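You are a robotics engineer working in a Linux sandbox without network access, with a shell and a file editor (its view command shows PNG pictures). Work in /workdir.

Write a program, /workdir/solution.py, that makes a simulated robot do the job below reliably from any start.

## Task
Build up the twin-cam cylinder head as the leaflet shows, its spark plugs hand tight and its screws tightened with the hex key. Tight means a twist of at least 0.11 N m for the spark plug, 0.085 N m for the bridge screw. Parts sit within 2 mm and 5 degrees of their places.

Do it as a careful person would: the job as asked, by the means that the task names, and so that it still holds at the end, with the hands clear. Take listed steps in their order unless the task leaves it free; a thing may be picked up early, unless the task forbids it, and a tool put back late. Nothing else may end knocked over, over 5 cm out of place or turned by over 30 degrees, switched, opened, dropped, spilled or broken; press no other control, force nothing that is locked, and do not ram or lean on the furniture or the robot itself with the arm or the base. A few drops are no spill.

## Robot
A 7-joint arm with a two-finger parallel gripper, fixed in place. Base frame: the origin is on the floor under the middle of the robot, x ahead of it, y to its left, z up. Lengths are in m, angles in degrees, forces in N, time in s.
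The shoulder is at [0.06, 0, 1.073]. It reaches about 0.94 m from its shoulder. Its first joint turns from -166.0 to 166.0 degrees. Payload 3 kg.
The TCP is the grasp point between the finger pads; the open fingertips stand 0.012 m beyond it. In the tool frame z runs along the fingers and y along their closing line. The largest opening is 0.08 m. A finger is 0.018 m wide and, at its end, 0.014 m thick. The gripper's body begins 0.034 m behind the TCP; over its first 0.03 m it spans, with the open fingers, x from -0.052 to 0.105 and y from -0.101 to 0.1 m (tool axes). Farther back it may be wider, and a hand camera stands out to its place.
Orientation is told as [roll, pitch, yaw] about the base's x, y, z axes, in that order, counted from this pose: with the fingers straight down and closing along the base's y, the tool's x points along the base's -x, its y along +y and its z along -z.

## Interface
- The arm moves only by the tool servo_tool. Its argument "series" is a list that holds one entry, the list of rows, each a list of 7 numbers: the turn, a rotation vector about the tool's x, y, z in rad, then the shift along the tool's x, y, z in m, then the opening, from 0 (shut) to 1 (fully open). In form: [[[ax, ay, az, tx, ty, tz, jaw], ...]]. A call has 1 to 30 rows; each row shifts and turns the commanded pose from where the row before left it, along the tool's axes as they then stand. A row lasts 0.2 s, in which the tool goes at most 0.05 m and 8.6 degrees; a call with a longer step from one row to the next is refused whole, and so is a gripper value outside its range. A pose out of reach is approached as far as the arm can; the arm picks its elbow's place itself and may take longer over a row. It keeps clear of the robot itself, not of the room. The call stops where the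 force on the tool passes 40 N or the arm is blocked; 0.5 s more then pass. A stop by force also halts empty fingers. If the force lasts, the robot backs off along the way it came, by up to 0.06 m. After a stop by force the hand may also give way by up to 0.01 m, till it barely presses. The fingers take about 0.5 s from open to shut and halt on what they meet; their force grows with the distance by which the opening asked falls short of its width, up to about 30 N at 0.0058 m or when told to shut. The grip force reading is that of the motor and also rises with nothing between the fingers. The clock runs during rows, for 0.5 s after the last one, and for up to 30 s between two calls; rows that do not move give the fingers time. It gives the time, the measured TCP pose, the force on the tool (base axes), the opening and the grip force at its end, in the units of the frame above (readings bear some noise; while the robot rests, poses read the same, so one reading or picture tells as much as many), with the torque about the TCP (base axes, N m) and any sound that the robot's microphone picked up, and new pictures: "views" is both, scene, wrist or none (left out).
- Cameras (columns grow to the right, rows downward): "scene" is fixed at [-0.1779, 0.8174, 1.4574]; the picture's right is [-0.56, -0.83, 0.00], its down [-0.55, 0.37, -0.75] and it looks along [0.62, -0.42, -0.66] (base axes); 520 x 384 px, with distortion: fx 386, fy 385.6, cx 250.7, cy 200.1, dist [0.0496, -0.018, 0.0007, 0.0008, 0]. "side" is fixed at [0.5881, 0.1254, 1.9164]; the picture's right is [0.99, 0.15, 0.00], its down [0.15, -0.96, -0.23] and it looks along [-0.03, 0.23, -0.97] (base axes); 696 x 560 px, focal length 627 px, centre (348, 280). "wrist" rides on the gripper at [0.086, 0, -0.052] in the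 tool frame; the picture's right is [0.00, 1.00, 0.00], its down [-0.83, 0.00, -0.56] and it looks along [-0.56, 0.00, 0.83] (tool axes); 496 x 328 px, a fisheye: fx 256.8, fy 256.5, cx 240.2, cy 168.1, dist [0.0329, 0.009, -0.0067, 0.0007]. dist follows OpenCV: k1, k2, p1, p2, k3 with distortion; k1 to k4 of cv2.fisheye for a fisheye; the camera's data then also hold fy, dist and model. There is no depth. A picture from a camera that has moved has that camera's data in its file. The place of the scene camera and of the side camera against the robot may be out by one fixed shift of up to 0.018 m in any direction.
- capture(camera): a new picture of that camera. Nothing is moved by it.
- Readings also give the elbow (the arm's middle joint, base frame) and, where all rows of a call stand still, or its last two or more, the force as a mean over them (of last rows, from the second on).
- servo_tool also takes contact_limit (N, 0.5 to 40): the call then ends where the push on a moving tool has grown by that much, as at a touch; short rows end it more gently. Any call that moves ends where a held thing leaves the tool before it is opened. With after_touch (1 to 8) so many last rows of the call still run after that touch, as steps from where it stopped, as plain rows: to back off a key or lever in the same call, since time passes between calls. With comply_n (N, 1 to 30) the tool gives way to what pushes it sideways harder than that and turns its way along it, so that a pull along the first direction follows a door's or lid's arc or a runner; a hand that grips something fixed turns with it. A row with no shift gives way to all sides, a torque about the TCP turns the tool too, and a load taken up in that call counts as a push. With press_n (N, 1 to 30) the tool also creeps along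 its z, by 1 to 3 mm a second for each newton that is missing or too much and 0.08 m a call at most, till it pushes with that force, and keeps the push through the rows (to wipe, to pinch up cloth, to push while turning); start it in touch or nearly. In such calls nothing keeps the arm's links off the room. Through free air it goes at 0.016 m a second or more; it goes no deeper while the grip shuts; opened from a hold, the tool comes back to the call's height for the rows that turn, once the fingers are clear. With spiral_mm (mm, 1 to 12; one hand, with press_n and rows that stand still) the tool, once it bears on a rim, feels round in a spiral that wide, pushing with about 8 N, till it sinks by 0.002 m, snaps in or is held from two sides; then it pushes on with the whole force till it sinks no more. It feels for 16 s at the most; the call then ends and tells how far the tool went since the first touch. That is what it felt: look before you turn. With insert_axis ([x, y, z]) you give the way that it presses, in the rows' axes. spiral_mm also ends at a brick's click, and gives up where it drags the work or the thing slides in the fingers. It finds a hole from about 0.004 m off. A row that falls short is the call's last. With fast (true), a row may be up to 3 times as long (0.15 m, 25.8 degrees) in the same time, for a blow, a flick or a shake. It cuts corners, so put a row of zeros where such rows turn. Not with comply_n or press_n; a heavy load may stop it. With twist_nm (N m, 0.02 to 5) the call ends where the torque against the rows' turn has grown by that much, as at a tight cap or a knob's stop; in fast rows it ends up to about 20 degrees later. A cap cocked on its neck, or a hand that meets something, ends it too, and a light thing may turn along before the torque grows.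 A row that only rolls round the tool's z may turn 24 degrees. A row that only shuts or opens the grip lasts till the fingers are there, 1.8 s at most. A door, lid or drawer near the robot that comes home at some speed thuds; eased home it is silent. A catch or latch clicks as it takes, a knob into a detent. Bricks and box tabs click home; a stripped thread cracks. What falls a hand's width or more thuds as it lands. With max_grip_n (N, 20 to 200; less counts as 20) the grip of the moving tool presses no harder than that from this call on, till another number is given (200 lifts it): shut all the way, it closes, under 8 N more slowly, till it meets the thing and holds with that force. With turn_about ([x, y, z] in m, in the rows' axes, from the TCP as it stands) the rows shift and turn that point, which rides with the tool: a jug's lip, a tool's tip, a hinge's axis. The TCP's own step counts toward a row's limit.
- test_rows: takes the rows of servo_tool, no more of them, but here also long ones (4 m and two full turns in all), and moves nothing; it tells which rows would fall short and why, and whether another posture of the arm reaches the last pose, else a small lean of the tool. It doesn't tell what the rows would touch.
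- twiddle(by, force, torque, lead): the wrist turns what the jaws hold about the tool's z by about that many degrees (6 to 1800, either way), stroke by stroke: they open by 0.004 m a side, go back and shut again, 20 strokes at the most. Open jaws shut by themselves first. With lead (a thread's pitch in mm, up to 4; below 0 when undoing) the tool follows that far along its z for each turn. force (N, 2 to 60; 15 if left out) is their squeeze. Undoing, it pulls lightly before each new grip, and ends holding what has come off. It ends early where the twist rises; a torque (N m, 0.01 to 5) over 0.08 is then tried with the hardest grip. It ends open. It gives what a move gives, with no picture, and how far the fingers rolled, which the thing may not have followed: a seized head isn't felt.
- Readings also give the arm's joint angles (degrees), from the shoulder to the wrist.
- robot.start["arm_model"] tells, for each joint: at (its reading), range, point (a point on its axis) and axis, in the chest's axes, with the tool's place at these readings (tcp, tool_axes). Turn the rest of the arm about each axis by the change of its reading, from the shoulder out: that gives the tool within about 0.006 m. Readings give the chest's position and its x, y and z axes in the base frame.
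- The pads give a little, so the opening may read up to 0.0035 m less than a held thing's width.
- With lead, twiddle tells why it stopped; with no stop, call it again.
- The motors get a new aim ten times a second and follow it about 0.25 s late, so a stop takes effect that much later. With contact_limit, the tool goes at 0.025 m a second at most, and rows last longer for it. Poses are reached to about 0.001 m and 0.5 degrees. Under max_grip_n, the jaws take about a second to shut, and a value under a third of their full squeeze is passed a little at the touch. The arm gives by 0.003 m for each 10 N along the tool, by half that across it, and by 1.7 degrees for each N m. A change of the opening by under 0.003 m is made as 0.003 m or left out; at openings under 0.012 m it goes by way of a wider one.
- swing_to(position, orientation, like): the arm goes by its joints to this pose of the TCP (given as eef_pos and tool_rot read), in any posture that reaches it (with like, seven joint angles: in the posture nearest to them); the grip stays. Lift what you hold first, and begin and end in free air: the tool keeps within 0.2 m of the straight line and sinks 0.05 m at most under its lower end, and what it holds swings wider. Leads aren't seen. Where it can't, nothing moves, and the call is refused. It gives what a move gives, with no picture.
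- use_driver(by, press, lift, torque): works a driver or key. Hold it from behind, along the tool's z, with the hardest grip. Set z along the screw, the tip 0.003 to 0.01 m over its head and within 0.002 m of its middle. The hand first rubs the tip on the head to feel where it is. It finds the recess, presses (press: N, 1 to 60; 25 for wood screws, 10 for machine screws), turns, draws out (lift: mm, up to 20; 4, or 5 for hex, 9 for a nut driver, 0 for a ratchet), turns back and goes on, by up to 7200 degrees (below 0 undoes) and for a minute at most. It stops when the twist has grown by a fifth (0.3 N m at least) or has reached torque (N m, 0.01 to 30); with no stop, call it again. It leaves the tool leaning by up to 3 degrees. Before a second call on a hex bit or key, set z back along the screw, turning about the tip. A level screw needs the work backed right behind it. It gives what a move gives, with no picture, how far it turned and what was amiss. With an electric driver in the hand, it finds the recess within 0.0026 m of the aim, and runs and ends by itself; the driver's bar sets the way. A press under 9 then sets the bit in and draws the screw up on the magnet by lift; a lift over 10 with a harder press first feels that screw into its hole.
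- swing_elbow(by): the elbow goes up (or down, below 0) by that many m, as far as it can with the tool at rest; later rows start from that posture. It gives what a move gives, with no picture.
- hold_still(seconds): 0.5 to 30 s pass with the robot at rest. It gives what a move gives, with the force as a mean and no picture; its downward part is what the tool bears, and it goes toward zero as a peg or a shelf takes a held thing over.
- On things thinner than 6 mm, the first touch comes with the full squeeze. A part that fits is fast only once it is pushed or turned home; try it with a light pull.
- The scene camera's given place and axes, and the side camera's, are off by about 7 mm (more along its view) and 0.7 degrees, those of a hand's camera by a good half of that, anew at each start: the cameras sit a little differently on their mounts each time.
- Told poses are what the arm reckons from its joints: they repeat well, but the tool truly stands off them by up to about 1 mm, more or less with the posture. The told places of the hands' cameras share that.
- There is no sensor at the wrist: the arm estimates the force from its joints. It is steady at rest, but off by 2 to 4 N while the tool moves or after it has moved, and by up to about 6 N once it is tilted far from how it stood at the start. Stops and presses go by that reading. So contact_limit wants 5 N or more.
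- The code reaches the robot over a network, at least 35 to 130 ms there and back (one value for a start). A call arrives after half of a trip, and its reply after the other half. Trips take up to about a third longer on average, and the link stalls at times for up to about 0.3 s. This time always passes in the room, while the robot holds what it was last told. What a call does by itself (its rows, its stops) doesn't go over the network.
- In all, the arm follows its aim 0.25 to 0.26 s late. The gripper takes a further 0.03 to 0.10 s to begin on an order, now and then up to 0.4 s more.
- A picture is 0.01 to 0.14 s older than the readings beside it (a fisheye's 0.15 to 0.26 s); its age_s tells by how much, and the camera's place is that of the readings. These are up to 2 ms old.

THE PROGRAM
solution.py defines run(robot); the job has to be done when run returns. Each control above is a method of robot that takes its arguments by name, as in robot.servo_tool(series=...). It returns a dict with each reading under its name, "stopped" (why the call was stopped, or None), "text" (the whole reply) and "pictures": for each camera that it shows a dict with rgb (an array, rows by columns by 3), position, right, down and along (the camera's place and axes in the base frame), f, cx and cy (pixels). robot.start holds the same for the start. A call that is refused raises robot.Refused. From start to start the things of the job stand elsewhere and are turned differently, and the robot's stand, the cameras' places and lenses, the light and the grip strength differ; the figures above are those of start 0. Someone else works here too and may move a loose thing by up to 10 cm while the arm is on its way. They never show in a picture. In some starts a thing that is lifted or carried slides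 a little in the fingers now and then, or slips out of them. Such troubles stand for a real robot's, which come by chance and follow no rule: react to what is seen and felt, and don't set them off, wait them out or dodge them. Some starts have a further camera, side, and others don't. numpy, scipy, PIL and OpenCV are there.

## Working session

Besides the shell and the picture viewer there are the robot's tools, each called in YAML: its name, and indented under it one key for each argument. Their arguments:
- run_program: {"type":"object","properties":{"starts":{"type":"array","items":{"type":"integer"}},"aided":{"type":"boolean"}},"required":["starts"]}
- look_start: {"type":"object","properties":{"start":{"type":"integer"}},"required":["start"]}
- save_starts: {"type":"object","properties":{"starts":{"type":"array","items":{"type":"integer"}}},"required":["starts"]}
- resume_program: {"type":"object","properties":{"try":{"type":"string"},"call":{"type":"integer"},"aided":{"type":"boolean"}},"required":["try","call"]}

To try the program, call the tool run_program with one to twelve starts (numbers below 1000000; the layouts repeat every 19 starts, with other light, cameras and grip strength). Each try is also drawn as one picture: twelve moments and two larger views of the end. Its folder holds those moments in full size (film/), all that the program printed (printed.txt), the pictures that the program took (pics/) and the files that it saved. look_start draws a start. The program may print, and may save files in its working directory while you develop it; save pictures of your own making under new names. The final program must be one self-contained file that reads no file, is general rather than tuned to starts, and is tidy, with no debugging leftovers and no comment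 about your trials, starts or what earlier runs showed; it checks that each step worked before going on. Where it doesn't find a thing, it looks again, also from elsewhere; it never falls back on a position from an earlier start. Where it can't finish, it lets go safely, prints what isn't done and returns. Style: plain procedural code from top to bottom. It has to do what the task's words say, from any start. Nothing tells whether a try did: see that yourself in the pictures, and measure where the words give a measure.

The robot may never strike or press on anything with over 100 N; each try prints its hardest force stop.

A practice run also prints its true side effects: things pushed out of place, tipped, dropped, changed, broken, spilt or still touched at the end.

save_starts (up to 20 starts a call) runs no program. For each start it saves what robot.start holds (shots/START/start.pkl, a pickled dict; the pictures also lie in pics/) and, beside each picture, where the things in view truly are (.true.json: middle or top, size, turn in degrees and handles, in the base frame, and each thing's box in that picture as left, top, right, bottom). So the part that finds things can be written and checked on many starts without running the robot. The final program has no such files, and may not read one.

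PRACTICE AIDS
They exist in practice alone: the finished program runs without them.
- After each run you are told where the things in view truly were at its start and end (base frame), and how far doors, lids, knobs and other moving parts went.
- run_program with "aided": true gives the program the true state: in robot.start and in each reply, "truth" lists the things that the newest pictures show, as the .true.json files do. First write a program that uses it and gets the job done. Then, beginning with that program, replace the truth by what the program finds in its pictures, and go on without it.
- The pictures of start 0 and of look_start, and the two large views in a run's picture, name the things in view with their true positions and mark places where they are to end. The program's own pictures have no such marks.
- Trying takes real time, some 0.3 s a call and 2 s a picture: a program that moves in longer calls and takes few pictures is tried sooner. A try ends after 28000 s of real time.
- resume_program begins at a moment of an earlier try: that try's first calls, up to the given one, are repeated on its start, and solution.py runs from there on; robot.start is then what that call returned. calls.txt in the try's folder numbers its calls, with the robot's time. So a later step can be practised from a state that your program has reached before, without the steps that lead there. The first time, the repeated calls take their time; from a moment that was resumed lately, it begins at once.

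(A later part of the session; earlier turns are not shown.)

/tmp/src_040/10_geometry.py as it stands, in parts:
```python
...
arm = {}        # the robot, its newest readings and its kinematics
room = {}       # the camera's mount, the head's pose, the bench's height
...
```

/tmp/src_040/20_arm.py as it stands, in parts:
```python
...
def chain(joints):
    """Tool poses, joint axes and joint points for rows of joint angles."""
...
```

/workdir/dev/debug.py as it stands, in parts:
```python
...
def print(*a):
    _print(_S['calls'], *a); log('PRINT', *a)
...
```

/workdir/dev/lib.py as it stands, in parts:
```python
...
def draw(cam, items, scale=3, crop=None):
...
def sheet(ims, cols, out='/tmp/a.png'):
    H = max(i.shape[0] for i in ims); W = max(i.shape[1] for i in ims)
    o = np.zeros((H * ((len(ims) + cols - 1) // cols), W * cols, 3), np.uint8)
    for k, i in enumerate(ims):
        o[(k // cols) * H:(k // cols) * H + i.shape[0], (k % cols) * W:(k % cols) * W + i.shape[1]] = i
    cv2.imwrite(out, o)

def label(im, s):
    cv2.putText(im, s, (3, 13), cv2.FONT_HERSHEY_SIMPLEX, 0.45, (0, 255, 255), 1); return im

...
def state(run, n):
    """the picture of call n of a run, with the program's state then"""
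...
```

```bash
cd /workdir; cat src/80_job*; cat dev/debug.py dev/r.py dev/lg
```

```text
# ---------------------------------------------------------------- the job

# In the leaflet's order: the kind, its seat in the head's frame, the height over the seat at which it is let go of,
# and how deep it has gone in by then.
PARTS = ([('plug', (x, 0, -0.012), 0.006, 0.006) for x in (-PLUG_X, PLUG_X)]
         + [('large tappet', (x, CAM_Y, -0.0146), 0.004, 0.0106) for x in BORE_X]
         + [('small tappet', (x, -CAM_Y, -0.0146), 0.004, 0.0106) for x in BORE_X]
         + [('inlet cam', (0, CAM_Y, WALL), 0, 0.011), ('exhaust cam', (0, -CAM_Y, WALL), 0, 0.011)]
         + [('bridge', (x, 0, WALL), 0, 0.0085) for x in (-WALL_X, WALL_X)]
         + [('screw', (x, y, 0.0207), 0.009, 0.0108) for x in (-WALL_X, WALL_X) for y in (-SCREW_Y, SCREW_Y)])
TEETH = {'inlet cam': 2.0, 'exhaust cam': 1.3}       # a camshaft's roll at which a gap of its sprocket is on top
DRIVEN = 0.0067         # how far the key's tip goes below the top of a loose screw as it drives that home


def recover():
    """After a mishap: look for what has been dropped, or put down what is held so that it is taken anew."""
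    arm['failed'].append(arm['aim'])
    thing = arm['load']
    if has_slipped():
        pose = arm['pose'] @ arm['held']
        thing['pose'], arm['load'] = shift(0, 0, room['bench'] - middle_of(thing['kind'], pose)[2]) @ pose, None
        set_jaws(arm['grip']['opening'])
        find_again(thing)
    elif thing and thing['kind'] != 'key':
        put_aside()


def persist(step, *arguments):
    """Take a step, anew after each mishap. Pictures that show nothing to go by raise a ValueError or an IndexError."""
    for tries in range(6):
        try:
            if tries:
                recover()
            return step(*arguments)
        except (Trouble, ValueError, IndexError) as trouble:
            print('Trying again:', trouble)
    raise Lost('a step failed again and again')


def is_seated(thing, seat, views):
    """Whether a thing's pose, as these pictures gave it, is that of its seat.

    Of a screw only the head shows, and a camshaft may be rolled.
    """
    kind, points = thing['kind'], corners_of(thing['kind'])
    if kind == 'screw' or kind in CAMS:
        points = [0.028 * Z] if kind == 'screw' else [-0.1 * X, 0.1 * X]
    elif angle(seat[:3, 2], thing['pose'][:3, 2]) > 5.5:
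        return False
    return all(seeming_shift(view, points, upright(kind, seat), thing['pose']) < 0.002 for view in views)


def sits(thing, seat):
    """Whether a picture shows a thing in its seat."""
    thing['pose'], cam = upright(thing['kind'], seat), look()
    return refit([cam], thing, 0.001, 1) > 0.4 and is_seated(thing, seat, [cam])


def second_look(thing, seat, cams=None):
    """The same from several sides. If the thing is not in its seat, this finds where it is."""
    cams, tries = cams or pictures_of(middle_of(thing['kind'], seat), 0.2, 3), []
    for height in (0, 0.005, 0.01):
        thing['pose'] = upright(thing['kind'], shift(0, 0, height) @ seat)
        refit(cams, thing, 0.003, 5, (9, 6, 4))
        if thing['kind'] in CAMS:
            fit_roll(cams, thing, range(-60, 61, 15))
        tries.append((refit(cams, thing, 0.001, 2), thing['pose']))
    share, thing['pose'] = max(tries, key=lambda item: item[0])
    if share < 0.4 and not thing['fitted']:
        find_again(thing)
    return share >= 0.4 and is_seated(thing, seat, cams)


def press_home(thing, seat):
    """Press a thing down with the shut fingertips. Tells how far over its seat it stands; below zero if not felt."""
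    thing['pose'] = seat
    costs, tools = grip_costs(thing['kind'], seat, (PRESS,), surroundings(thing))
    tool = arm['aim'] = tools[costs.argmin()]
    travel(shift(0, 0, 0.04) @ tool)
    set_jaws(0)
    move(shift(0, 0, 0.02) @ tool)
    high = lower(shift(0, 0, -0.003) @ tool, 8) - 0.003
    if high > 0.0015:
        push_down(22)
        high = arm['pose'][2, 3] - tool[2, 3]
    rise(0.04)
    return high


def tighten_plug(plug, seat):
    """Screw a plug in with the fingers; tells whether it has come tight at its seat's height."""
    top = posture(apply(seat, 0.064 * Z), 45)
    travel(shift(0, 0, 0.04) @ top)
    set_jaws(0.04)
    lower(top)
    for _ in range(6):
        stopped = call('twiddle', by=1800, force=15, torque=0.2, lead=1.25)['stopped']
        if stopped:
            break
    set_jaws(0.04)
    rise(0.05)
    return bool(stopped) and (sits(plug, seat) or second_look(plug, seat))


def place(kind, seat, drop, depth):
    """Put a part of this kind into its seat, unless one that has been lost has fallen in by itself."""
    thing = dict(kind=kind, pose=seat, fitted=True)
    if kind in missing() and second_look(thing, seat) and (kind not in TAPPETS or press_home(thing, seat) > -0.0015):
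        things.append(thing)
        thing['fitted'] = False
    else:
        tool = fetch(kind, shift(0, 0, drop) @ seat)
        thing = arm['load']
        insert(tool, depth)
    return thing


def lobe_contrast(cam, kind, pose):
    """How plainly a picture shows the noses of a camshaft's lobes where this pose puts them, on any background."""
    marks = outline_of(SHAPES[kind], apply(inverse(pose), cam['pose'][:3, 3]))
    noses = marks[(abs(marks[:, 0]) < 0.07) & (np.hypot(marks[:, 1], marks[:, 2]) > 0.016) & (abs(marks[:, 3]) < 0.5)]
    if not len(noses):
        return 0.0
    return np.max([edge_strength(cam, np.hstack([noses[:, :6], np.tile(change, (len(noses), 1))]), pose[None])
                   for change in (LIGHTER, -LIGHTER, WARMER, -WARMER)], 0).mean()


def gauge_roll(thing, seat, cams):
    """How far a camshaft is rolled: roughly known by its lobes, and finely by the twenty teeth of its sprocket."""
    kind, roll = thing['kind'], heading((inverse(seat) @ thing['pose'])[1:3, 1])
    cam = pictures_of(apply(seat, -0.112 * X), 0.14, 1, seat[:3, :3] @ (1, 0, -0.6))[0]
    rims = circle(0.0243, 120) + grid(0.0015, 0.0015, 0.0003).reshape(-1, 1, 3)[..., :2]
    pixels = project(cam, apply(seat, np.insert(rims, 0, -0.112, axis=2)))
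    light = hues(sample(cam['rgb'], pixels))[2]
    ripple = np.clip(light - gaussian_filter1d(light, 3, mode='wrap'), -0.15, 0.15) * sample(cam['clear'], pixels)
    wave = max(ripple @ np.exp(2j * np.pi * np.arange(120) / 6), key=abs)
    if abs(wave) > 3:
        steps = wrap(np.angle(wave, deg=True) + 20 * (TEETH[kind] - roll)) / 20 + np.array([0, -18, 18])
        roll += max(steps, key=lambda step: sum(lobe_contrast(view, kind, thing['pose'] @ turn(X, step))
                                                for view in cams + [cam]))
    thing['pose'] = seat @ turn(X, roll)
    return roll


def roll_back(thing, seat):
    """Turn a camshaft that lies in its bearings till its lobes stand as they should."""
    plan, pose = best_pick([thing], grip_costs(thing['kind'], seat, (FIT,), surroundings(thing))[0]), thing['pose']
    if np.isfinite(plan['cost']) and approach(thing, plan['tool'], GRIPS[thing['kind']][plan['number']]['opening']):
        grasp(thing, plan['number'])
        send(rows_along([shift(0, 0, 0.001) @ seat @ inverse(pose) @ arm['pose']]) + still())
        let_go()


def confirm(thing, seat):
    """Whether a part that has just been put in sits as it should."""
    if thing['kind'] in RODS:
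        return sits(thing, seat) or second_look(thing, seat)
    if thing['kind'] not in CAMS:
        high = press_home(thing, seat)
        if high < -0.0015:
            find_again(thing)
            return False
        return high < 0.0015 or second_look(thing, seat)
    for _ in range(4):
        cams = pictures_of(middle_of(thing['kind'], seat), 0.2, 3)
        if not second_look(thing, seat, cams):
            break
        if abs(gauge_roll(thing, seat, cams)) < 3:
            return True
        roll_back(thing, seat)
    return False


def install(kind, seat, drop, depth):
    """Fit a part of this kind, anew if it does not come to sit as it should."""
    # A plug rests on its thread at first; the other parts drop into their seats.
    rest, fall = (shift(0, 0, drop) @ seat, 0) if kind == 'plug' else (seat, drop)
    for _ in range(4):
        thing = persist(place, kind, rest, fall, depth)
        if persist(confirm, thing, rest):
            break
    else:
        raise Lost('the %s does not come to sit in its place' % kind)
    if kind == 'plug':
        thing['tight'] = any(persist(tighten_plug, thing, seat) for _ in range(2))
    forget(thing)
    things.append(dict(thing, pose=seat, fitted=True))
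    arm.update(failed=[], blocked=[])


def hold_key(screw):
    """Get the key into the hand so that it sits straight there."""
    for _ in range(3):
        fetch('key', room['head'] @ shift(0, -SCREW_Y, 0.18))
        gauge_key(posture(apply(screw['pose'], 0.168 * Z), 90))
        off, askew = apart(arm['held'], inverse(arm['grip']['pose']))
        if off < 0.007 and askew < 3.5:
            return
        put_aside()
    raise Trouble('the key does not sit straight in the fingers')


def tighten_screw(screw, spin):
    """Drive a screw home with the key; tells whether it has come tight, with the tip where it belongs."""
    hold_key(screw)
    top, tip = apply(screw['pose'], 0.0306 * Z), apply(arm['held'], TIP)
    tools = [posture(top + 0.0065 * Z, spin, lean) @ shift(-tip) for lean in np.arange(0, 5, 0.25)]
    stretches = np.linalg.norm(chain(solve_joints(tools)[0])[2][:, 5] - SHOULDER, axis=1)
    tool = arm['aim'] = tools[np.argmin(np.maximum(stretches, STRETCH))]       # it leans no more than reach calls for
    travel(shift(0, 0, 0.01) @ tool)
    settle(tool)
    for _ in range(8):
        stopped = call('use_driver', by=3600, press=10, lift=5, torque=0.25)['stopped']
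        if stopped or has_slipped():
            break
        if angle(arm['pose'][:3, 2], tool[:3, 2]) > 1.5:
            pivot = apply(arm['pose'], tip)
            send(rows_along([shift(pivot) @ swing(arm['pose'][:3, 2], tool[:3, 2]) @ shift(-pivot) @ arm['pose']]))
    end = arm['pose']       # on its way out the key is rocked about its shaft, so that it does not stick
    send(rows_along([end @ turn(Z, -0.5 - 2 * (n % 2)) @ shift(0, 0, -0.0012 * n) for n in range(1, 16)]))
    check_grip()
    miss = apply(end, tip) - (top - DRIVEN * Z)
    return 'twist' in (stopped or '') and np.linalg.norm(miss[:2]) < 0.0045 and -0.005 < miss[2] < 0.003


def key_is_home():
    return any(key is not arm['load']
               and np.linalg.norm(key['pose'][:3, 3] - apply(stand['pose'], HOSTS['stand'][0][0])) < 0.008
               and abs(key['pose'][:3, 0] @ turn(Z, room['key yaw'])[:3, 0]) > 0.9
               for key in of_kind('key') for stand in of_kind('stand'))


def return_key():
    if not key_is_home():
        stand = loose('stand')[0]['pose']
        stow(fetch('key', shift(apply(stand, HOSTS['stand'][0][0])) @ turn(Z, room['key yaw']), (FIT, CARRY)))
    if not key_is_home():
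        raise Trouble('the key does not stand as it did')


def prepare():
    persist(find_head)
    persist(take_stock, FIRST_ROWS)
    if missing():
        persist(take_stock, SECOND_ROWS)
    room['key yaw'] = heading(loose('key')[0]['pose'][:3, 0])
    room['spread'] = apply(inverse(room['head']), [middle_of(thing['kind'], thing['pose']) for thing in things])[:, :2]


def fitted(kind):
    return [thing for thing in of_kind(kind) if thing['fitted']]


def build():
    for kind, spot, drop, depth in PARTS:
        seat = room['head'] @ shift(spot)
        if not any(apart(thing['pose'], seat)[0] < 0.005 for thing in fitted(kind)):
            install(kind, seat, drop, depth)
    for spin in 2 * (135, 60, 170, 100, 25):        # where the key misses a recess, it comes back turned another way
        for screw in fitted('screw'):
            screw['tight'] = screw.get('tight') or persist(tighten_screw, screw, spin)


def check_camshafts():
    """The later work may have rolled a camshaft in its bearings."""
    for kind, spot, _, _ in PARTS:
        if kind in CAMS and not all(persist(confirm, thing, room['head'] @ shift(spot)) for thing in fitted(kind)):
            print('Not done: the %s is not known to lie as it should' % kind)


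def wind_up():
    """Put down whatever is still in the hand, and take the hand clear."""
    if arm['load'] and not has_slipped():
        put_aside()
    if 'head' in room:
        travel(posture(apply(room['head'], (0, -0.1, 0.25)), 0))


def report():
    for kind in dict.fromkeys(part[0] for part in PARTS):
        short = STOCK[kind][0] - len(fitted(kind))
        slack = sum(not thing.get('tight') for thing in fitted(kind)) if kind in RODS else 0
        if short or slack:
            print('Not done: %s, %d not fitted and %d not known to be tight' % (kind, short, slack))
    if 'key yaw' not in room or not key_is_home():
        print('Not done: the key is not known to be back in its stand')


def attempt(step, *arguments):
    """Whether a step could be carried through."""
    try:
        step(*arguments)
        return True
    except Exception as reason:
        print('Stopped:', reason)
        return False


def run(robot):
    start_up(robot)
    if attempt(prepare):
        attempt(build)
        attempt(persist, return_key)
        attempt(check_camshafts)
    if not attempt(persist, wind_up) and arm['load']:
        attempt(lower, shift(0, 0, room['bench'] - arm['pose'][2, 3]) @ arm['pose'])
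        attempt(let_go)
    report()
# ---- dev only
import pickle, base64, zlib, time, traceback
np.set_printoptions(suppress=True, linewidth=200)
_S = dict(calls=0, t=0, depth=0, truth=[], cp=0)
_log = open('log.txt', 'a')
_all = open('all.txt', 'a')
_print = print
def log(*a):
    _print('%4d %5.0f' % (_S['calls'], _S['t']), '  ' * _S['depth'], *a, file=_log, flush=True)
def print(*a):
    _print(_S['calls'], *a); log('PRINT', *a)
def save(name, obj):
    pickle.dump(obj, open(name + '.pkl', 'wb'))
def mm(v):
    return np.round(np.array(v) * 1000, 1)
def unpack(s):
    return pickle.loads(zlib.decompress(base64.b64decode(s)))
def bare():
    memo = {id(t): {k: v for k, v in t.items() if k != 'mapped'} for t in things}
    a = {k: v for k, v in arm.items() if k != 'robot'}
    if a.get('load'): a['load'] = memo.get(id(a['load']))
    return a, dict(room), list(memo.values())
def checkpoint():
    save('cp_%d' % _S['calls'], bare() + (_S['calls'],)); log('CHECKPOINT')
def restore(robot, cp):
    arm.update(cp[0], robot=robot); room.update(cp[1]); things[:] = cp[2]; _S['calls'] = cp[3]
    take_readings(robot.start); arm.setdefault('blocked', [])
def tail(r):
    return ' | '.join(l for l in r['text'].split('\n') if not l.startswith(('chest', 'elbow', 'joint angles', 'tool_rot', 'eef', 'wrist_f', 't:', 'truth', 'torque', 'mean force', 'gripper', 'joints allow', 'opening', 'hardest press', 'stops so far'))).replace('the force on the tool', 'force')[:200]
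_call = call
def call(name, **k):
    _S['calls'] += 1
    try: r = _call(name, **k)
    except Trouble as e:
        log('REFUSED', name, e); raise
    _S['t'] = r.get('t', _S['t'])
    if 'truth' in r and r.get('pictures'): _S['truth'] = r['truth']
    _print(_S['calls'], name, '%.1f' % _S['t'], show(arm['pose']), 'rot', np.round(r.get('tool_rot', 0), 1), 'F', arm['force'], 'T', r.get('torque'), 'open %.1f' % (arm['opening'] * 1000), 'g', r.get('gripper_force'), 'J', arm['joints'].round().astype(int), {a: b for a, b in k.items() if a != 'series'}, len(k['series'][0]) if 'series' in k else '', tail(r), file=_all, flush=True)
    if r.get('stopped') or name != 'servo_tool' or 'press_n' in k: log('*', name, show(arm['pose']), 'F', arm['force'], tail(r))
    return r
def show(v):
    if isinstance(v, np.ndarray) and v.shape == (4, 4) and 'head' in room:
        h = inverse(room['head']) @ v
        return '<%.1f %.1f %.1f|%.2f %.2f %.2f>' % (*(h[:3, 3] * 1000), *h[:3, 2])
    if isinstance(v, dict) and 'kind' in v: return v['kind'] + show(v['pose'])
    if isinstance(v, dict) and 'use' in v: return 'grip(use %d w %.0f)' % (v['use'], v['width'] * 1000)
    if isinstance(v, dict) and 'rgb' in v: return 'cam%s' % v.get('n')
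    if isinstance(v, dict): return '{' + ' '.join('%s=%s' % (k, show(x)) for k, x in v.items()) + '}'
    if isinstance(v, (list, tuple)): return '[' + ' '.join(show(x) for x in v[:4]) + ']'
    if isinstance(v, (float, np.floating)): return '%.4g' % v
    if isinstance(v, np.ndarray): return str(v.round(3)) if v.size < 4 else '..'
    return str(v)
_look = look
def look(*a):
    cam = _look(*a); cam['n'] = _S['calls']
    save('c%04d' % _S['calls'], (dict(cam, rgb=None, clear=None), bare(), _S['truth']))
    return cam
_NAME = {'plug': 'spark plug', 'inlet cam': 'inlet camshaft', 'exhaust cam': 'exhaust camshaft', 'bridge': 'bearing bridge', 'screw': 'bridge screw'}
def versus(kind, pose):
    c = [t for t in _S['truth'] if t['name'] == _NAME.get(kind, kind) or kind == 'key' == t['name'][-3:]]
    if not c: return ''
    m = middle_of(kind, pose); t = min(c, key=lambda t: np.linalg.norm(m - t['centre']))
    return 'TRUE-me %s tilt %s me %.1f' % (mm(room['head'][:3, :3].T @ (t['centre'] - m)), t.get('tilt'), angle(pose[:3, 2], Z))
def traced(name, after=None):
    f = globals()[name]
    def g(*a, **k):
        if not after: log(name, *map(show, a))
        _S['depth'] += 1
        try: r = f(*a, **k)
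        finally: _S['depth'] -= 1
        if after or r is not None: log(name, '->', show(r), after(*a) if after else '')
        return r
    globals()[name] = g
for _n in ('install fetch approach insert set_down stow put_aside find_again look_round take_stock drag rake press_home tighten_plug tighten_screw hold_key return_key recover wind_up').split():
    traced(_n)
traced('refit', lambda v, t, *a: show(t) + ' ' + show(v) + ' ' + versus(t['kind'], t['pose']))
traced('gauge', lambda c: show(c) + ' ' + versus(arm['load']['kind'], arm['pose'] @ arm['held']) + ' held-nominal ' + str(mm((arm['held'] - inverse(arm['grip']['pose']))[:3, 3])))
traced('lower', lambda g, *a: show(arm['pose']) + ' off ' + str(mm((arm['pose'] - g)[:3, 3])) + ' F ' + str(arm['force']))
traced('grasp', lambda t, n: show(arm['grip']) + ' n%d open %.1f' % (n, arm['opening'] * 1000))
for _n in ('best_pick', 'plan_drag', 'plan_stroke', 'sits', 'second_look', 'find_head', 'measure_head', 'match_deck'): traced(_n, lambda *a: '')
traced('gauge_roll', lambda t, s, c: versus(t['kind'], t['pose']))
traced('roll_back')
traced('search', lambda *a: 'missing ' + str(missing()))
_forget = forget
def forget(t):
    log('forget', show(t)); _forget(t)
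_add_thing = add_thing
def add_thing(cams, t):
    log('FOUND', show(t), versus(t['kind'], t['pose'])); _add_thing(cams, t)
_persist = persist
def persist(*a):
    if not arm['load'] or a[0].__name__ == 'g': checkpoint()
    return _persist(*a)
_run = run
CP = None
def run(robot):
    global start_up, prepare
    try:
        if CP:
            start_up = lambda robot: restore(robot, CP)
            if 'spread' in CP[1]: prepare = lambda: None
        _run(robot)
    except Exception:
        log(traceback.format_exc()); print(traceback.format_exc()[-400:])
    print('end t=%.0f cpu=%.0f' % (_S['t'], time.process_time()))
CP = LOAD('/tmp/cp208.pkl')
def build():
    arm['chest'] = np.array(arm['robot'].start['chest position'])
#!/bin/bash
# lg run from to [grep -v pattern]
awk -v a=$2 -v b=$3 '$1>=a && $1<=b' /workdir/runs/$1*/log.txt | grep -v "CHECKP\|fetch\|approach -> True\|search -> None missing \[\]\|set_down\|\* servo_tool.*stopped in row [0-9]*: \(the \)\?force${4:+\\|$4}" | sed 's/joints allow[^|]*| //; s/  */ /g; s/-\?0\.00\([ >]\)/0\1/g; s/1\.00\([ >]\)/1\1/g; s/\[0\. 0\. 1\.\]//; s/ F \[[^]]*\]//' | cut -c1-${W:-170}
```

```bash
cd /workdir; sed -n '628,645p' runs/040_start222/all.txt | cut -c1-330; W=150 dev/lg 040_start222 600 645 'refit\|forget\|best_pick'
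```

```text
628 servo_tool 1879.1 <14.5 119.2 23.9|-0.00 0.01 -1.00> rot [  -0.4    0.3 -169. ] F [-1.6  0.   3.4] T [-0.14, 0.08, 0.03] open 17.2 g 38.5 J [  38   33    1  107    0   40 -152] {'contact_limit': 15} 20 
629 servo_tool 1879.9 <14.1 118.1 50.9|-0.00 0.01 -1.00> rot [  -0.3    0.3 -169. ] F [ 1.3  0.2 -3. ] T [-0.16, 0.25, -0.12] open 17.2 g 38.3 J [  37   30    1  107   -1   42 -152] {} 1 
630 servo_tool 1882.4 <86.8 119.7 74.4|0.04 0.34 -0.94> rot [  -0.2   20.1 -142.3] F [-0.3  0.8 -0.7] T [-0.19, 0.03, -0.02] open 17.2 g 38.2 J [  24   25    8  119   -3   16 -184] {} 8 
631 servo_tool 1883.4 <87.1 119.5 73.9|0.04 0.34 -0.94> rot [  -0.3   20.  -142.3] F [-0.8  1.4 -1. ] T [-0.24, -0.02, -0.04] open 17.2 g 38.3 J [  24   26    8  119   -3   16 -184] {'views': 'wrist'} 2 
632 servo_tool 1889.6 <-46.4 130.3 75.1|-0.04 -0.34 -0.94> rot [ 0.  20.1 38.3] F [ 0.9  3.1 -3. ] T [-0.33, 0.09, 0.09] open 17.2 g 37.8 J [ 61  43 -24  81  17  79  -4] {} 27 
633 servo_tool 1890.6 <-46.7 129.9 74.9|-0.04 -0.34 -0.94> rot [ 0.  20.2 38.4] F [ 1.4  3.  -4. ] T [-0.36, 0.16, 0.08] open 17.2 g 38.3 J [ 61  43 -24  82  17  79  -4] {'views': 'wrist'} 2 
634 servo_tool 1896.8 <92.7 171.9 63.5|0.00 0.00 -1.00> rot [   0.1    0.1 -142.1] F [ 0.4  3.2 -1.5] T [-0.42, -0.04, 0.01] open 17.2 g 38.6 J [  29   40    5   89   -4   52 -183] {} 27 
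635 servo_tool 1897.8 <92.7 171.9 63.5|0.00 0.00 -1.00> rot [   0.1    0.1 -142.1] F [ 0.5  3.2 -1.6] T [-0.41, -0.04, 0.0] open 17.2 g 37.8 J [  29   40    5   89   -4   52 -183] {'views': 'wrist'} 2 
636 servo_tool 1907.5 <93.7 2.2 157.3|0.16 0.53 -0.83> rot [   0.    33.9 -151.5] F [-1.8  3.9 -2. ] T [-0.38, -0.29, -0.24] open 17.2 g 37.3 J [  23    0    5  149   -2   -3 -178] {} 9 
637 servo_tool 1908.6 <87.9 5.1 155.6|0.15 0.54 -0.83> rot [  -0.4   33.8 -151.3] F [-4.1 11.9 -2.8] T [-0.78, -0.37, -0.58] open 17.2 g 37.9 J [  24    1    6  148    1   -3 -181] {'views': 'wrist'} 2 
638 servo_tool 1910.5 <69.3 2.3 156.3|0.12 0.54 -0.83> rot [  -0.9   33.8 -149.2] F [11.4 -7.3 -4.5] T [0.65, 0.76, 0.1] open 17.2 g 37.7 J [  33    0   -1  150    3   -3 -182] {} 8 stopped in row 3: force passed its limit at 81 N (the readings are from after the stop); the commanded pose is now the measured one
639 servo_tool 1913.1 <-36.7 19.8 259.3|0.07 0.52 -0.85> rot [   3.9   31.5 -134.8] F [ 0.8  0.4 -0.8] T [-0.14, -0.02, 0.02] open 16.2 g 38.4 J [  44  -13   -2  144   -9   18 -174] {} 3 
640 swing_to 1914.1 <-73.6 -1.0 257.7|-0.01 0.56 -0.83> rot [   0.1   33.8 -133.6] F [2.5 0.3 1.1] T [-0.13, 0.23, 0.22] open 16.2 g 37.8 J [  49  -16   -3  149   -3   14 -177] {'position': [0.4150294872072909, 0.37703590934196884, 1.079525840271228], 'orientation': [-1.2142085551955123e-10, 33.99999999960596, -133.6678554363597
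641 servo_tool 1915.5 <-72.2 0.3 168.9|-0.02 0.56 -0.83> rot [  -0.2   34.4 -133.8] F [-0.3 -0.2  1. ] T [-0.26, 0.07, 0.09] open 16.2 g 38.1 J [  49   -5   -3  153   -4   -3 -176] {} 4 
642 servo_tool 1916.6 <-72.2 0.2 169.0|-0.02 0.56 -0.83> rot [  -0.2   34.3 -133.7] F [ 0.1 -0.2  1. ] T [-0.27, 0.12, 0.1] open 16.2 g 38.2 J [  49   -5   -3  153   -4   -2 -176] {'views': 'wrist'} 2 
643 servo_tool 1918.8 <-73.1 114.9 109.6|-0.01 0.56 -0.83> rot [   0.2   34.  -133.8] F [-1.9  1.2 -0.4] T [-0.33, -0.07, 0.06] open 16.2 g 38.1 J [  46   19   -1  131   -8   -4 -173] {} 7 
644 servo_tool 1919.9 <-73.2 114.8 109.6|-0.01 0.56 -0.83> rot [   0.2   34.  -133.8] F [-1.7  1.3 -0.2] T [-0.34, -0.05, 0.07] open 16.2 g 38.0 J [  46   19   -1  131   -8   -4 -173] {'views': 'wrist'} 2 
645 servo_tool 1922.4 <98.9 116.4 109.4|0.14 0.54 -0.83> rot [   0.1   33.8 -148.9] F [ 0.   0.1 -1.2] T [-0.18, -0.11, 0.03] open 16.2 g 37.9 J [  29   22    1  127   -8   -2 -173] {} 8 
 605 1786 search -> None missing ['screw']
 613 1803 search -> None missing ['screw']
 613 1803 approach -> False 
 613 1803 plan_drag -> {cost=inf} 
 613 1803 rake screw ..
 613 1803 plan_stroke -> {gain=0.2551 thing=screw<-15.6 121.5 -81.5|0.37 -0.91 0.19> tools=[<-17.0 101.3 22.3|0 0 -1> <15.9 120.3 22.3|0 0 -1>] step=<
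 613 1803 approach key<393.7 -24.4 30.2|-0.01 0.01 1> <393.7 -24.4 33.2|0.01 -0.01 -1> 0.0235 
 619 1846 lower -> 0.0003826 <393.5 -24.6 33.7|0 0 -1> off [ 0.3 -0.3 0.4]
 620 1847 grasp -> None grip(use 0 w 16) n0 open 16.8
 623 1854 gauge -> 0.0007854 cam623 held-nominal [ 0.9 0. -1.1]
 623 1854 plan_stroke -> {gain=0.255 thing=screw<-15.6 121.5 -81.5|0.37 -0.91 0.19> tools=[<-17.5 100.5 21.1|0 0.01 -1> <15.4 119.5 21.1|0 0.01 -1>] s
 627 1874 lower -> 0.002734 <-17.5 100.4 23.9|0 0 -1> off [-0. -0.1 2.7]
 629 1880 find_again screw<14.2 138.8 -81.5|0.37 -0.91 0.19>
 629 1880 look_round [0.569 0.4 0.743] screw<14.2 138.8 -81.5|0.37 -0.91 0.19>
 635 1898 search -> None missing ['screw']
 640 1914 * swing_to <-73.6 -1.0 257.7|-0.01 0.56 -0.83> 
```

```bash
cd /workdir; cat dev/lib.py; cat dev/t96.py; ls runs/040_start222 | grep -v '^c[0-9p]' ; ls runs/040_start222/pics | head -5; ls runs/040_start222/film
```

```text
import glob, pickle, sys
import numpy as np
np.set_printoptions(suppress=True, linewidth=170)
for _f in sorted(glob.glob('/workdir/src/[0-9]*.py')):
    exec(compile(open(_f).read(), _f, 'exec'))

def load_old(f):
    c = pickle.load(open(f, 'rb')); cam = camera(c)
    cam.update(told=cam['pose'], opening=0.08, reading=frame(c['R'], c['tcp']))
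    return cam

def draw(cam, items, scale=3, crop=None):
    im = cv2.resize(np.clip(cam['rgb'], 0, 255).astype(np.uint8)[:, :, ::-1], None, fx=scale, fy=scale, interpolation=cv2.INTER_CUBIC)
    allp = []
    for pts, col in items:
        px = project(cam, pts); allp.append(px)
        for p in px:
            cv2.circle(im, tuple(np.round((p + 0.5) * scale - 0.5).astype(int)), 0 if scale < 3 else 1, col, -1)
    if crop:
        m = np.vstack(allp); c = ((m.min(0) + m.max(0)) / 2 * scale).astype(int)
        im = np.pad(im, ((crop[1], crop[1]), (crop[0], crop[0]), (0, 0)))
        c = np.clip(c, 0, [496 * scale, 328 * scale]).astype(int)
        im = im[c[1] + crop[1] // 2:c[1] + crop[1] // 2 + crop[1], c[0] + crop[0] // 2:c[0] + crop[0] // 2 + crop[0]]
    return np.ascontiguousarray(im[::-1, ::-1])

def sheet(ims, cols, out='/tmp/a.png'):
    H = max(i.shape[0] for i in ims); W = max(i.shape[1] for i in ims)
    o = np.zeros((H * ((len(ims) + cols - 1) // cols), W * cols, 3), np.uint8)
    for k, i in enumerate(ims):
        o[(k // cols) * H:(k // cols) * H + i.shape[0], (k % cols) * W:(k % cols) * W + i.shape[1]] = i
    cv2.imwrite(out, o)

def label(im, s):
    cv2.putText(im, s, (3, 13), cv2.FONT_HERSHEY_SIMPLEX, 0.45, (0, 255, 255), 1); return im

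def load(f):
    c = pickle.load(open(f, 'rb')); c['rgb'] = c['rgb'].astype(np.float32)
    return mount_camera(c)

def overlay(cam, shape, pose, scale=3, crop=None, col=(0, 255, 0)):
    m = outline_of(shape, apply(inverse(pose), cam['pose'][:3, 3]))
    return draw(cam, [(apply(pose, m[:, :3]), col)], scale, crop)

def fit_dims(cams, build, dims, pose, axes_free=(1,1,1,1,1,1), n=4, reach=(4,3,2,2)):
    """optimise pose + dims; build(dims)->shape"""
    dims = np.array(dims, float)
    for rc in reach:
        shape = build(dims); seen = []
        for cam in cams:
            eye = apply(inverse(pose), cam['pose'][:3, 3])
            m = outline_of(shape, eye)
            px, ac, _, f = find_edges(cam, m, pose, rc)
            E = np.vstack([p['edges'] for p in shape])
            # derivative of mark position wrt dims through nearest point on the perturbed outline
            D = []
            for k in range(len(dims)):
                d2 = dims.copy(); d2[k] += 0.3
                m2 = outline_of(build(d2), eye)
                dist = np.linalg.norm(m[:, None, :3] - m2[None, :, :3], axis=2) + 0.01 * (1 - np.abs(m[:, 3:6] @ m2[:, 3:6].T))
                j = dist.argmin(1); v = m2[j, :3] - m[:, :3]; v -= m[:, 3:6] * (v * m[:, 3:6]).sum(1, keepdims=True)
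                v[np.linalg.norm(v, axis=1) > 0.0007] = 0
                D.append(v / 0.3)
            seen.append((cam, m[f, :3], px[f], ac[f], np.array(D)[:, f] if len(dims) else np.zeros((0, f.sum(), 3))))
        fr = np.array(axes_free, float)
        def res(x):
            P = pose @ nudge(x[:6] * fr)
            return np.concatenate([((project(c, apply(P, p + np.einsum('k,kni->ni', x[6:] * 1000, D))) - q) * a).sum(1) for c, p, q, a, D in seen] + [x * 30])
        r = least_squares(res, np.zeros(6 + len(dims)), loss='soft_l1', f_scale=0.5, x_scale=0.001)
        pose = pose @ nudge(r.x[:6] * fr); dims += r.x[6:] * 1000
    return pose, dims, np.median(np.abs(r.fun))

def state(run, n):
    """the picture of call n of a run, with the program's state then"""
    d = glob.glob('/workdir/runs/%s*' % run)[0] if run[-1] != '/' else '/workdir/runs/' + run[:-1]
    cam, (a, r, t), truth = pickle.load(open(d + '/c%04d.pkl' % n, 'rb'))
    arm.update(a); arm.setdefault('blocked',[]); room.clear(); room.update(r); things[:] = t
    f = sorted(glob.glob(d + '/pics/*_wrist.png'), key=lambda s: int(s.split('/')[-1].split('_')[0]))
    cs = sorted(glob.glob(d + '/c[0-9]*.pkl')); f = [f[cs.index(d + '/c%04d.pkl' % n) - len(cs)]]
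    cam['rgb'] = cv2.imread(f[0])[:, :, ::-1].astype(np.float32); cam['truth'] = truth
    return mount_camera(cam)
from lib import *
import os, json
run,a,b=sys.argv[1],int(sys.argv[2]),int(sys.argv[3]); cols=int(sys.argv[4]) if len(sys.argv)>4 else 4
fs=[f for f in sorted(glob.glob('/workdir/runs/%s/pics/*_wrist.png'%run),key=lambda s:int(os.path.basename(s).split('_')[0])) if a<=int(os.path.basename(f).split('_')[0])<=b]
sc=min(1,1600/cols/496)
sheet([label(np.ascontiguousarray(cv2.resize(cv2.imread(f),None,fx=sc,fy=sc)[::-1,::-1]),os.path.basename(f)[:-10]+' '+str(np.round(json.load(open(f[:-3]+'json'))['position'],2))) for f in fs],cols)
print(len(fs))
all.txt
calls.txt
film
film.png
log.txt
pics
printed.txt
solution.py
000_scene.json
000_scene.png
000_side.json
000_side.png
000_wrist.json
00_0s.png
01_39s.png
02_85s.png
03_181s.png
04_428s.png
05_649s.png
06_900s.png
07_1231s.png
08_1605s.png
09_1978s.png
10_2323s.png
11_2654s.png
```

```bash
cd /workdir/dev; export OMP_NUM_THREADS=1 OPENBLAS_NUM_THREADS=1; cat > t300.py <<'E'
from lib import *
cam=state('040_start222/',637)
print(room['head'].round(3), room['bench'])
print(arm['pose'].round(3), arm['joints'])
_,ax,pts=chain(arm['joints'][None]); print(pts[0].round(3))
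print('cam',cam['pose'][:3,3])
for t in things: print(t['kind'], t['pose'][:3,3].round(3), t['fitted'])
print(arm['model'])
ims=[]
for n in (635,637,642):
    c=state('040_start222/',n); ims.append(label(draw(c,[],1),str(n)))
for f in ('000_scene','000_side'):
    ims.append(cv2.imread('/workdir/runs/040_start222/pics/%s.png'%f))
ims.append(cv2.imread('/workdir/runs/040_start222/film/09_1978s.png'))
sheet(ims,3)
E
python3 t300.py
```

```text
[[ 0.707  0.707  0.     0.467]
 [-0.707  0.707  0.     0.326]
 [ 0.     0.     1.     0.822]
 [ 0.     0.     0.     1.   ]] 0.739525840271228
[[ 0.729  0.484  0.485  0.533]
 [ 0.399 -0.875  0.273  0.267]
 [ 0.556 -0.006 -0.831  0.977]
 [ 0.     0.     0.     1.   ]] [  23.5    0.7    6.1  148.5    1.3   -3.  -180.6]
[[ 0.06  -0.     1.073]
 [ 0.06  -0.     1.073]
 [ 0.064  0.001  1.389]
 [ 0.135  0.042  1.388]
 [ 0.368  0.175  1.101]
 [ 0.368  0.175  1.101]
 [ 0.484  0.238  1.061]]
cam [0.5666527  0.28525247 1.06503461]
head [0.467 0.326 0.822] True
leaflet [0.645 0.425 0.739] False
key [0.727 0.03  0.852] False
block [0.559 0.029 0.74 ] False
rack [0.233 0.529 0.739] False
stand [0.728 0.03  0.74 ] False
plug [0.437 0.355 0.81 ] True
plug [0.497 0.296 0.81 ] True
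large tappet [0.455 0.398 0.807] True
large tappet [0.48  0.374 0.807] True
large tappet [0.515 0.339 0.807] True
large tappet [0.539 0.314 0.807] True
small tappet [0.394 0.337 0.807] True
small tappet [0.419 0.313 0.807] True
small tappet [0.454 0.278 0.807] True
small tappet [0.479 0.253 0.807] True
inlet cam [0.497 0.356 0.844] True
exhaust cam [0.436 0.295 0.844] True
bridge [0.405 0.388 0.844] True
bridge [0.529 0.264 0.844] True
screw [0.359 0.343 0.842] True
screw [0.45  0.433 0.842] True
{'at': [12.71, -37.14, 1.19, 147.17, 0.77, 69.98, 13.38], 'range': [[-164.0, 164.0], [-99.0, 99.0], [-164.0, 164.0], [6.0, 174.0], [-164.0, 164.0], [-33.0, 179.0], [-209.0, 119.0]], 'point': [[0.06, 0.0, 0.0], [0.06, 0.0, 0.0], [-0.1261, -0.042, 0.2519], [-0.0624, -0.0258, 0.3017], [0.3158, 0.0654, 0.2477], [0.3158, 0.0654, 0.2477], [0.4014, 0.0857, 0.1406]], 'axis': [[0.0, 0.0, 1.0], [-0.22, 0.9755, 0.0], [-0.589, -0.1328, 0.7971], [-0.2361, 0.9717, -0.0125], [0.914, 0.2176, -0.3425], [-0.2316, 0.9728, 0.0001], [-0.0003, 0.0, -1.0]], 'slides': [False, False, False, False, False, False, False], 'tcp': [0.4014, 0.0857, 0.0406], 'tool_axes': [[-1.0, -0.0002, 0.0003], [-0.0002, 1.0, 0.0], [-0.0003, 0.0, -1.0]]}
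```

View /tmp/a.png

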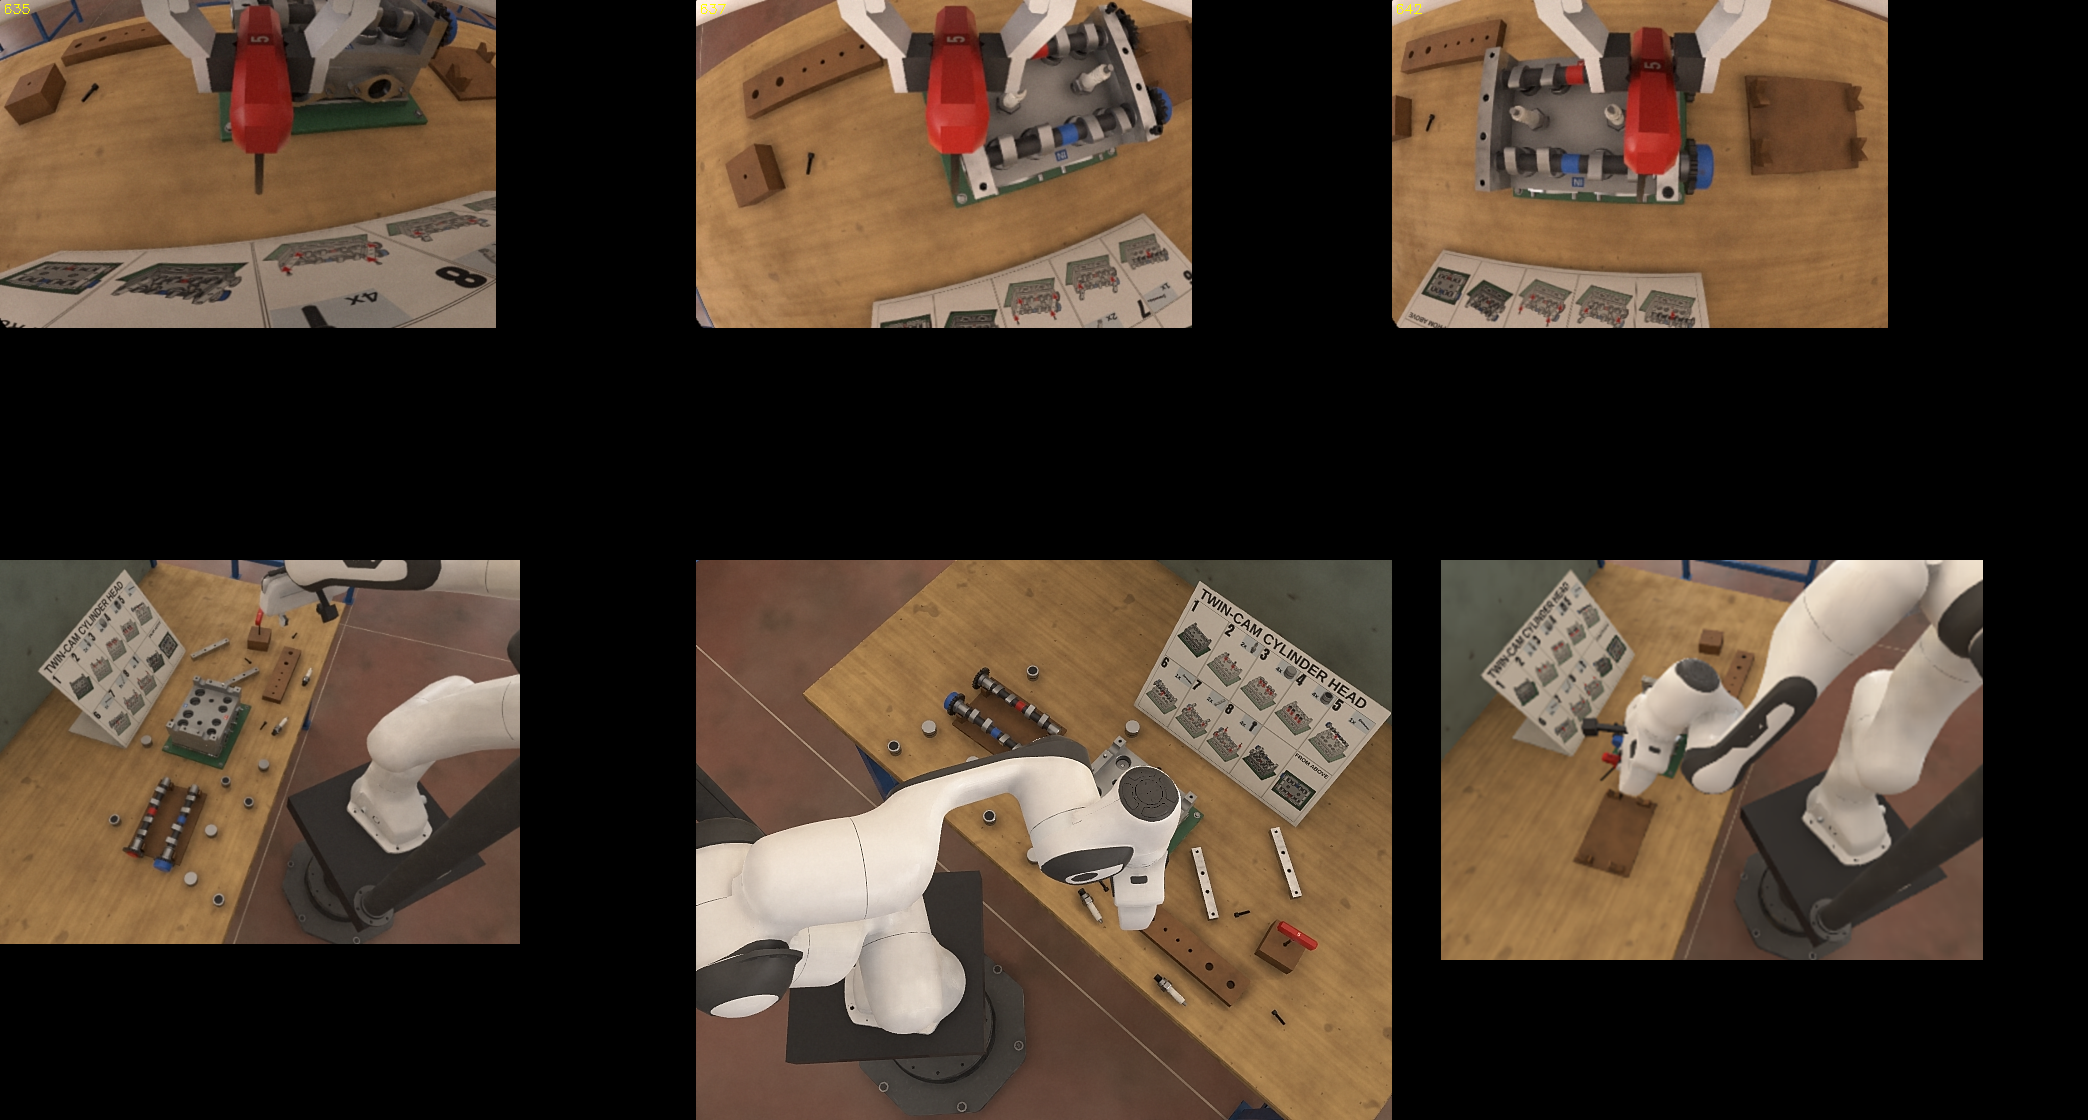

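```bash
cd /workdir; grep -H "force passed" runs/*/all.txt | sed 's/runs\///; s/\/all.txt//; s/rot \[[^]]*\]//; s/T \[[^]]*\]//; s/(the readings.*//; s/  */ /g' | awk '{print}' | cut -c1-250 | grep -v "press_n\|twiddle\|use_driver" | tail -50
```

```text
027_start14:583 servo_tool 2047.7 <89.9 -68.1 150.4|-0.00 0.01 -1.00> F [-0.8 0.8 3.8] open 17.0 g 41.3 J [ 19 -4 7 139 0 44 -42] {} 8 stopped in row 2: force passed its limit at 49 N 
027_start22:766 servo_tool 2552.2 <87.9 -63.1 148.3|0.02 -0.03 -1.00> F [ 1.5 0.5 -0.9] open 17.1 g 37.9 J [ -1 7 -8 125 0 49 -20] {} 10 stopped in row 10: force passed its limit at 42 N 
027_start24:620 servo_tool 1789.8 <-87.5 -63.6 151.9|0.01 0.00 -1.00> F [0.2 0.1 2.9] open 17.0 g 39.3 J [ 37 22 27 106 -12 54 -34] {} 10 stopped in row 10: force passed its limit at 42 N 
027_start24:643 servo_tool 2135.6 <87.8 -65.8 150.9|0.00 -0.00 -1.00> F [0.6 0.6 1.1] open 17.0 g 39.0 J [ 28 16 19 114 -7 52 -18] {} 7 stopped in row 2: force passed its limit at 44 N 
027_start25:144 servo_tool 574.3 <-55.2 40.1 23.6|0.20 -0.17 -0.97> F [ 0.4 -0.7 0.4] open 0.0 g 0.1 J [ 62 36 -2 99 -9 58 -29] {'contact_limit': 8} 10 stopped in row 9: force passed its limit at 40 N 
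028_start26:370 servo_tool 1082.3 <155.3 -26.5 -47.4|-0.26 -0.02 -0.97> F [ 2.3 1.1 -0.4] open 0.0 g 0.1 J [ 30 18 -19 152 66 23 -146] {'contact_limit': 6} 14 stopped in row 14: force passed its limit at 40 N 
029_start26:165 servo_tool 416.6 <101.3 -130.0 -66.8|-0.00 0.10 -0.99> F [0.4 1.8 1.6] open 8.8 g 22.1 J [108 41 -57 162 109 30 -53] {} 3 stopped in row 2: force passed its limit at 40 N 
030_start48:269 servo_tool 836.5 <24.1 -37.2 23.4|-0.00 0.26 -0.97> F [-3.1 -0.4 2.8] open 0.0 g 0.0 J [-13 28 2 121 8 16 -19] {'contact_limit': 8} 10 stopped in row 9: force passed its limit at 40 N 
030_start49:480 servo_tool 1351.2 <-79.0 -68.9 54.7|-0.56 0.29 -0.78> F [ 0. -0.9 1.1] open 17.9 g 2.8 J [ 17 19 26 132 64 31 -127] {} 3 stopped in row 1: force passed its limit at 44 N 
030_start52:318 servo_tool 926.2 <54.8 -39.7 23.2|-0.20 0.16 -0.97> F [-2.2 -1.1 1.2] open 0.0 g 0.1 J [ 33 17 -2 140 32 10 -50] {'contact_limit': 8} 2 stopped in row 2: force passed its limit at 40 N 
031_start45:238 servo_tool 799.1 <54.7 40.2 23.6|-0.22 -0.13 -0.97> F [ 3.3 -0.2 0.8] open 0.0 g 0.1 J [ 8 12 8 141 24 33 -125] {'contact_limit': 8} 10 stopped in row 10: force passed its limit at 40 N 
031_start45:417 servo_tool 1229.8 <-88.9 -0.1 52.9|0.00 -0.00 -1.00> F [1.2 1.3 0. ] open 0.0 g 0.1 J [ 35 10 1 139 -1 31 -54] {'contact_limit': 8} 10 stopped in row 10: force passed its limit at 40 N 
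031_start54:442 servo_tool 1255.8 <-87.8 -1.1 53.4|-0.01 0.00 -1.00> F [ 0.7 -0.3 -1.2] open 0.0 g 0.0 J [ 26 28 13 112 -9 42 74] {'contact_limit': 8} 10 stopped in row 9: force passed its limit at 40 N 
031_start55:515 servo_tool 1495.7 <88.7 0.0 52.9|0.00 0.00 -1.00> F [-0.5 -1.4 0.5] open 0.0 g 0.1 J [ 94 31 -50 122 35 43 67] {'contact_limit': 8} 10 stopped in row 10: force passed its limit at 40 N 
031_start56:494 servo_tool 1445.9 <-88.0 0.1 53.4|-0.00 0.00 -1.00> F [ 0.8 -0.2 0.5] open 0.0 g 0.1 J [ -3 31 2 104 -1 44 75] {'contact_limit': 8} 10 stopped in row 9: force passed its limit at 40 N 
031_start59:311 servo_tool 925.5 <55.4 -39.7 23.4|-0.20 0.17 -0.97> F [-5.3 -0.8 1. ] open 0.0 g 0.1 J [-26 26 4 120 25 32 -93] {'contact_limit': 8} 10 stopped in row 9: force passed its limit at 40 N 
032_start101:220 servo_tool 737.2 <54.7 41.0 23.4|-0.22 -0.13 -0.97> F [ 0.3 -3.6 0.8] open 0.0 g 0.1 J [ 33 33 14 108 7 48 -125] {'contact_limit': 8} 10 stopped in row 10: force passed its limit at 40 N 
040_start215:879 servo_tool 2567.1 <94.5 -74.2 54.1|-0.63 0.53 -0.57> F [-0.9 0.6 1.6] open 20.6 g 0.1 J [ 34 12 1 143 99 46 31] {} 3 stopped in row 2: force passed its limit at 85 N 
040_start216:411 servo_tool 1255.7 <155.0 -22.8 -49.4|-0.23 0.11 -0.97> F [-1.3 -2.4 0.6] open 0.0 g 0.1 J [ 7 18 6 151 81 10 -132] {'contact_limit': 6} 14 stopped in row 14: force passed its limit at 40 N 
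040_start222:638 servo_tool 1910.5 <69.3 2.3 156.3|0.12 0.54 -0.83> F [11.4 -7.3 -4.5] open 17.2 g 37.7 J [ 33 0 -1 150 3 -3 -182] {} 8 stopped in row 3: force passed its limit at 81 N 
```

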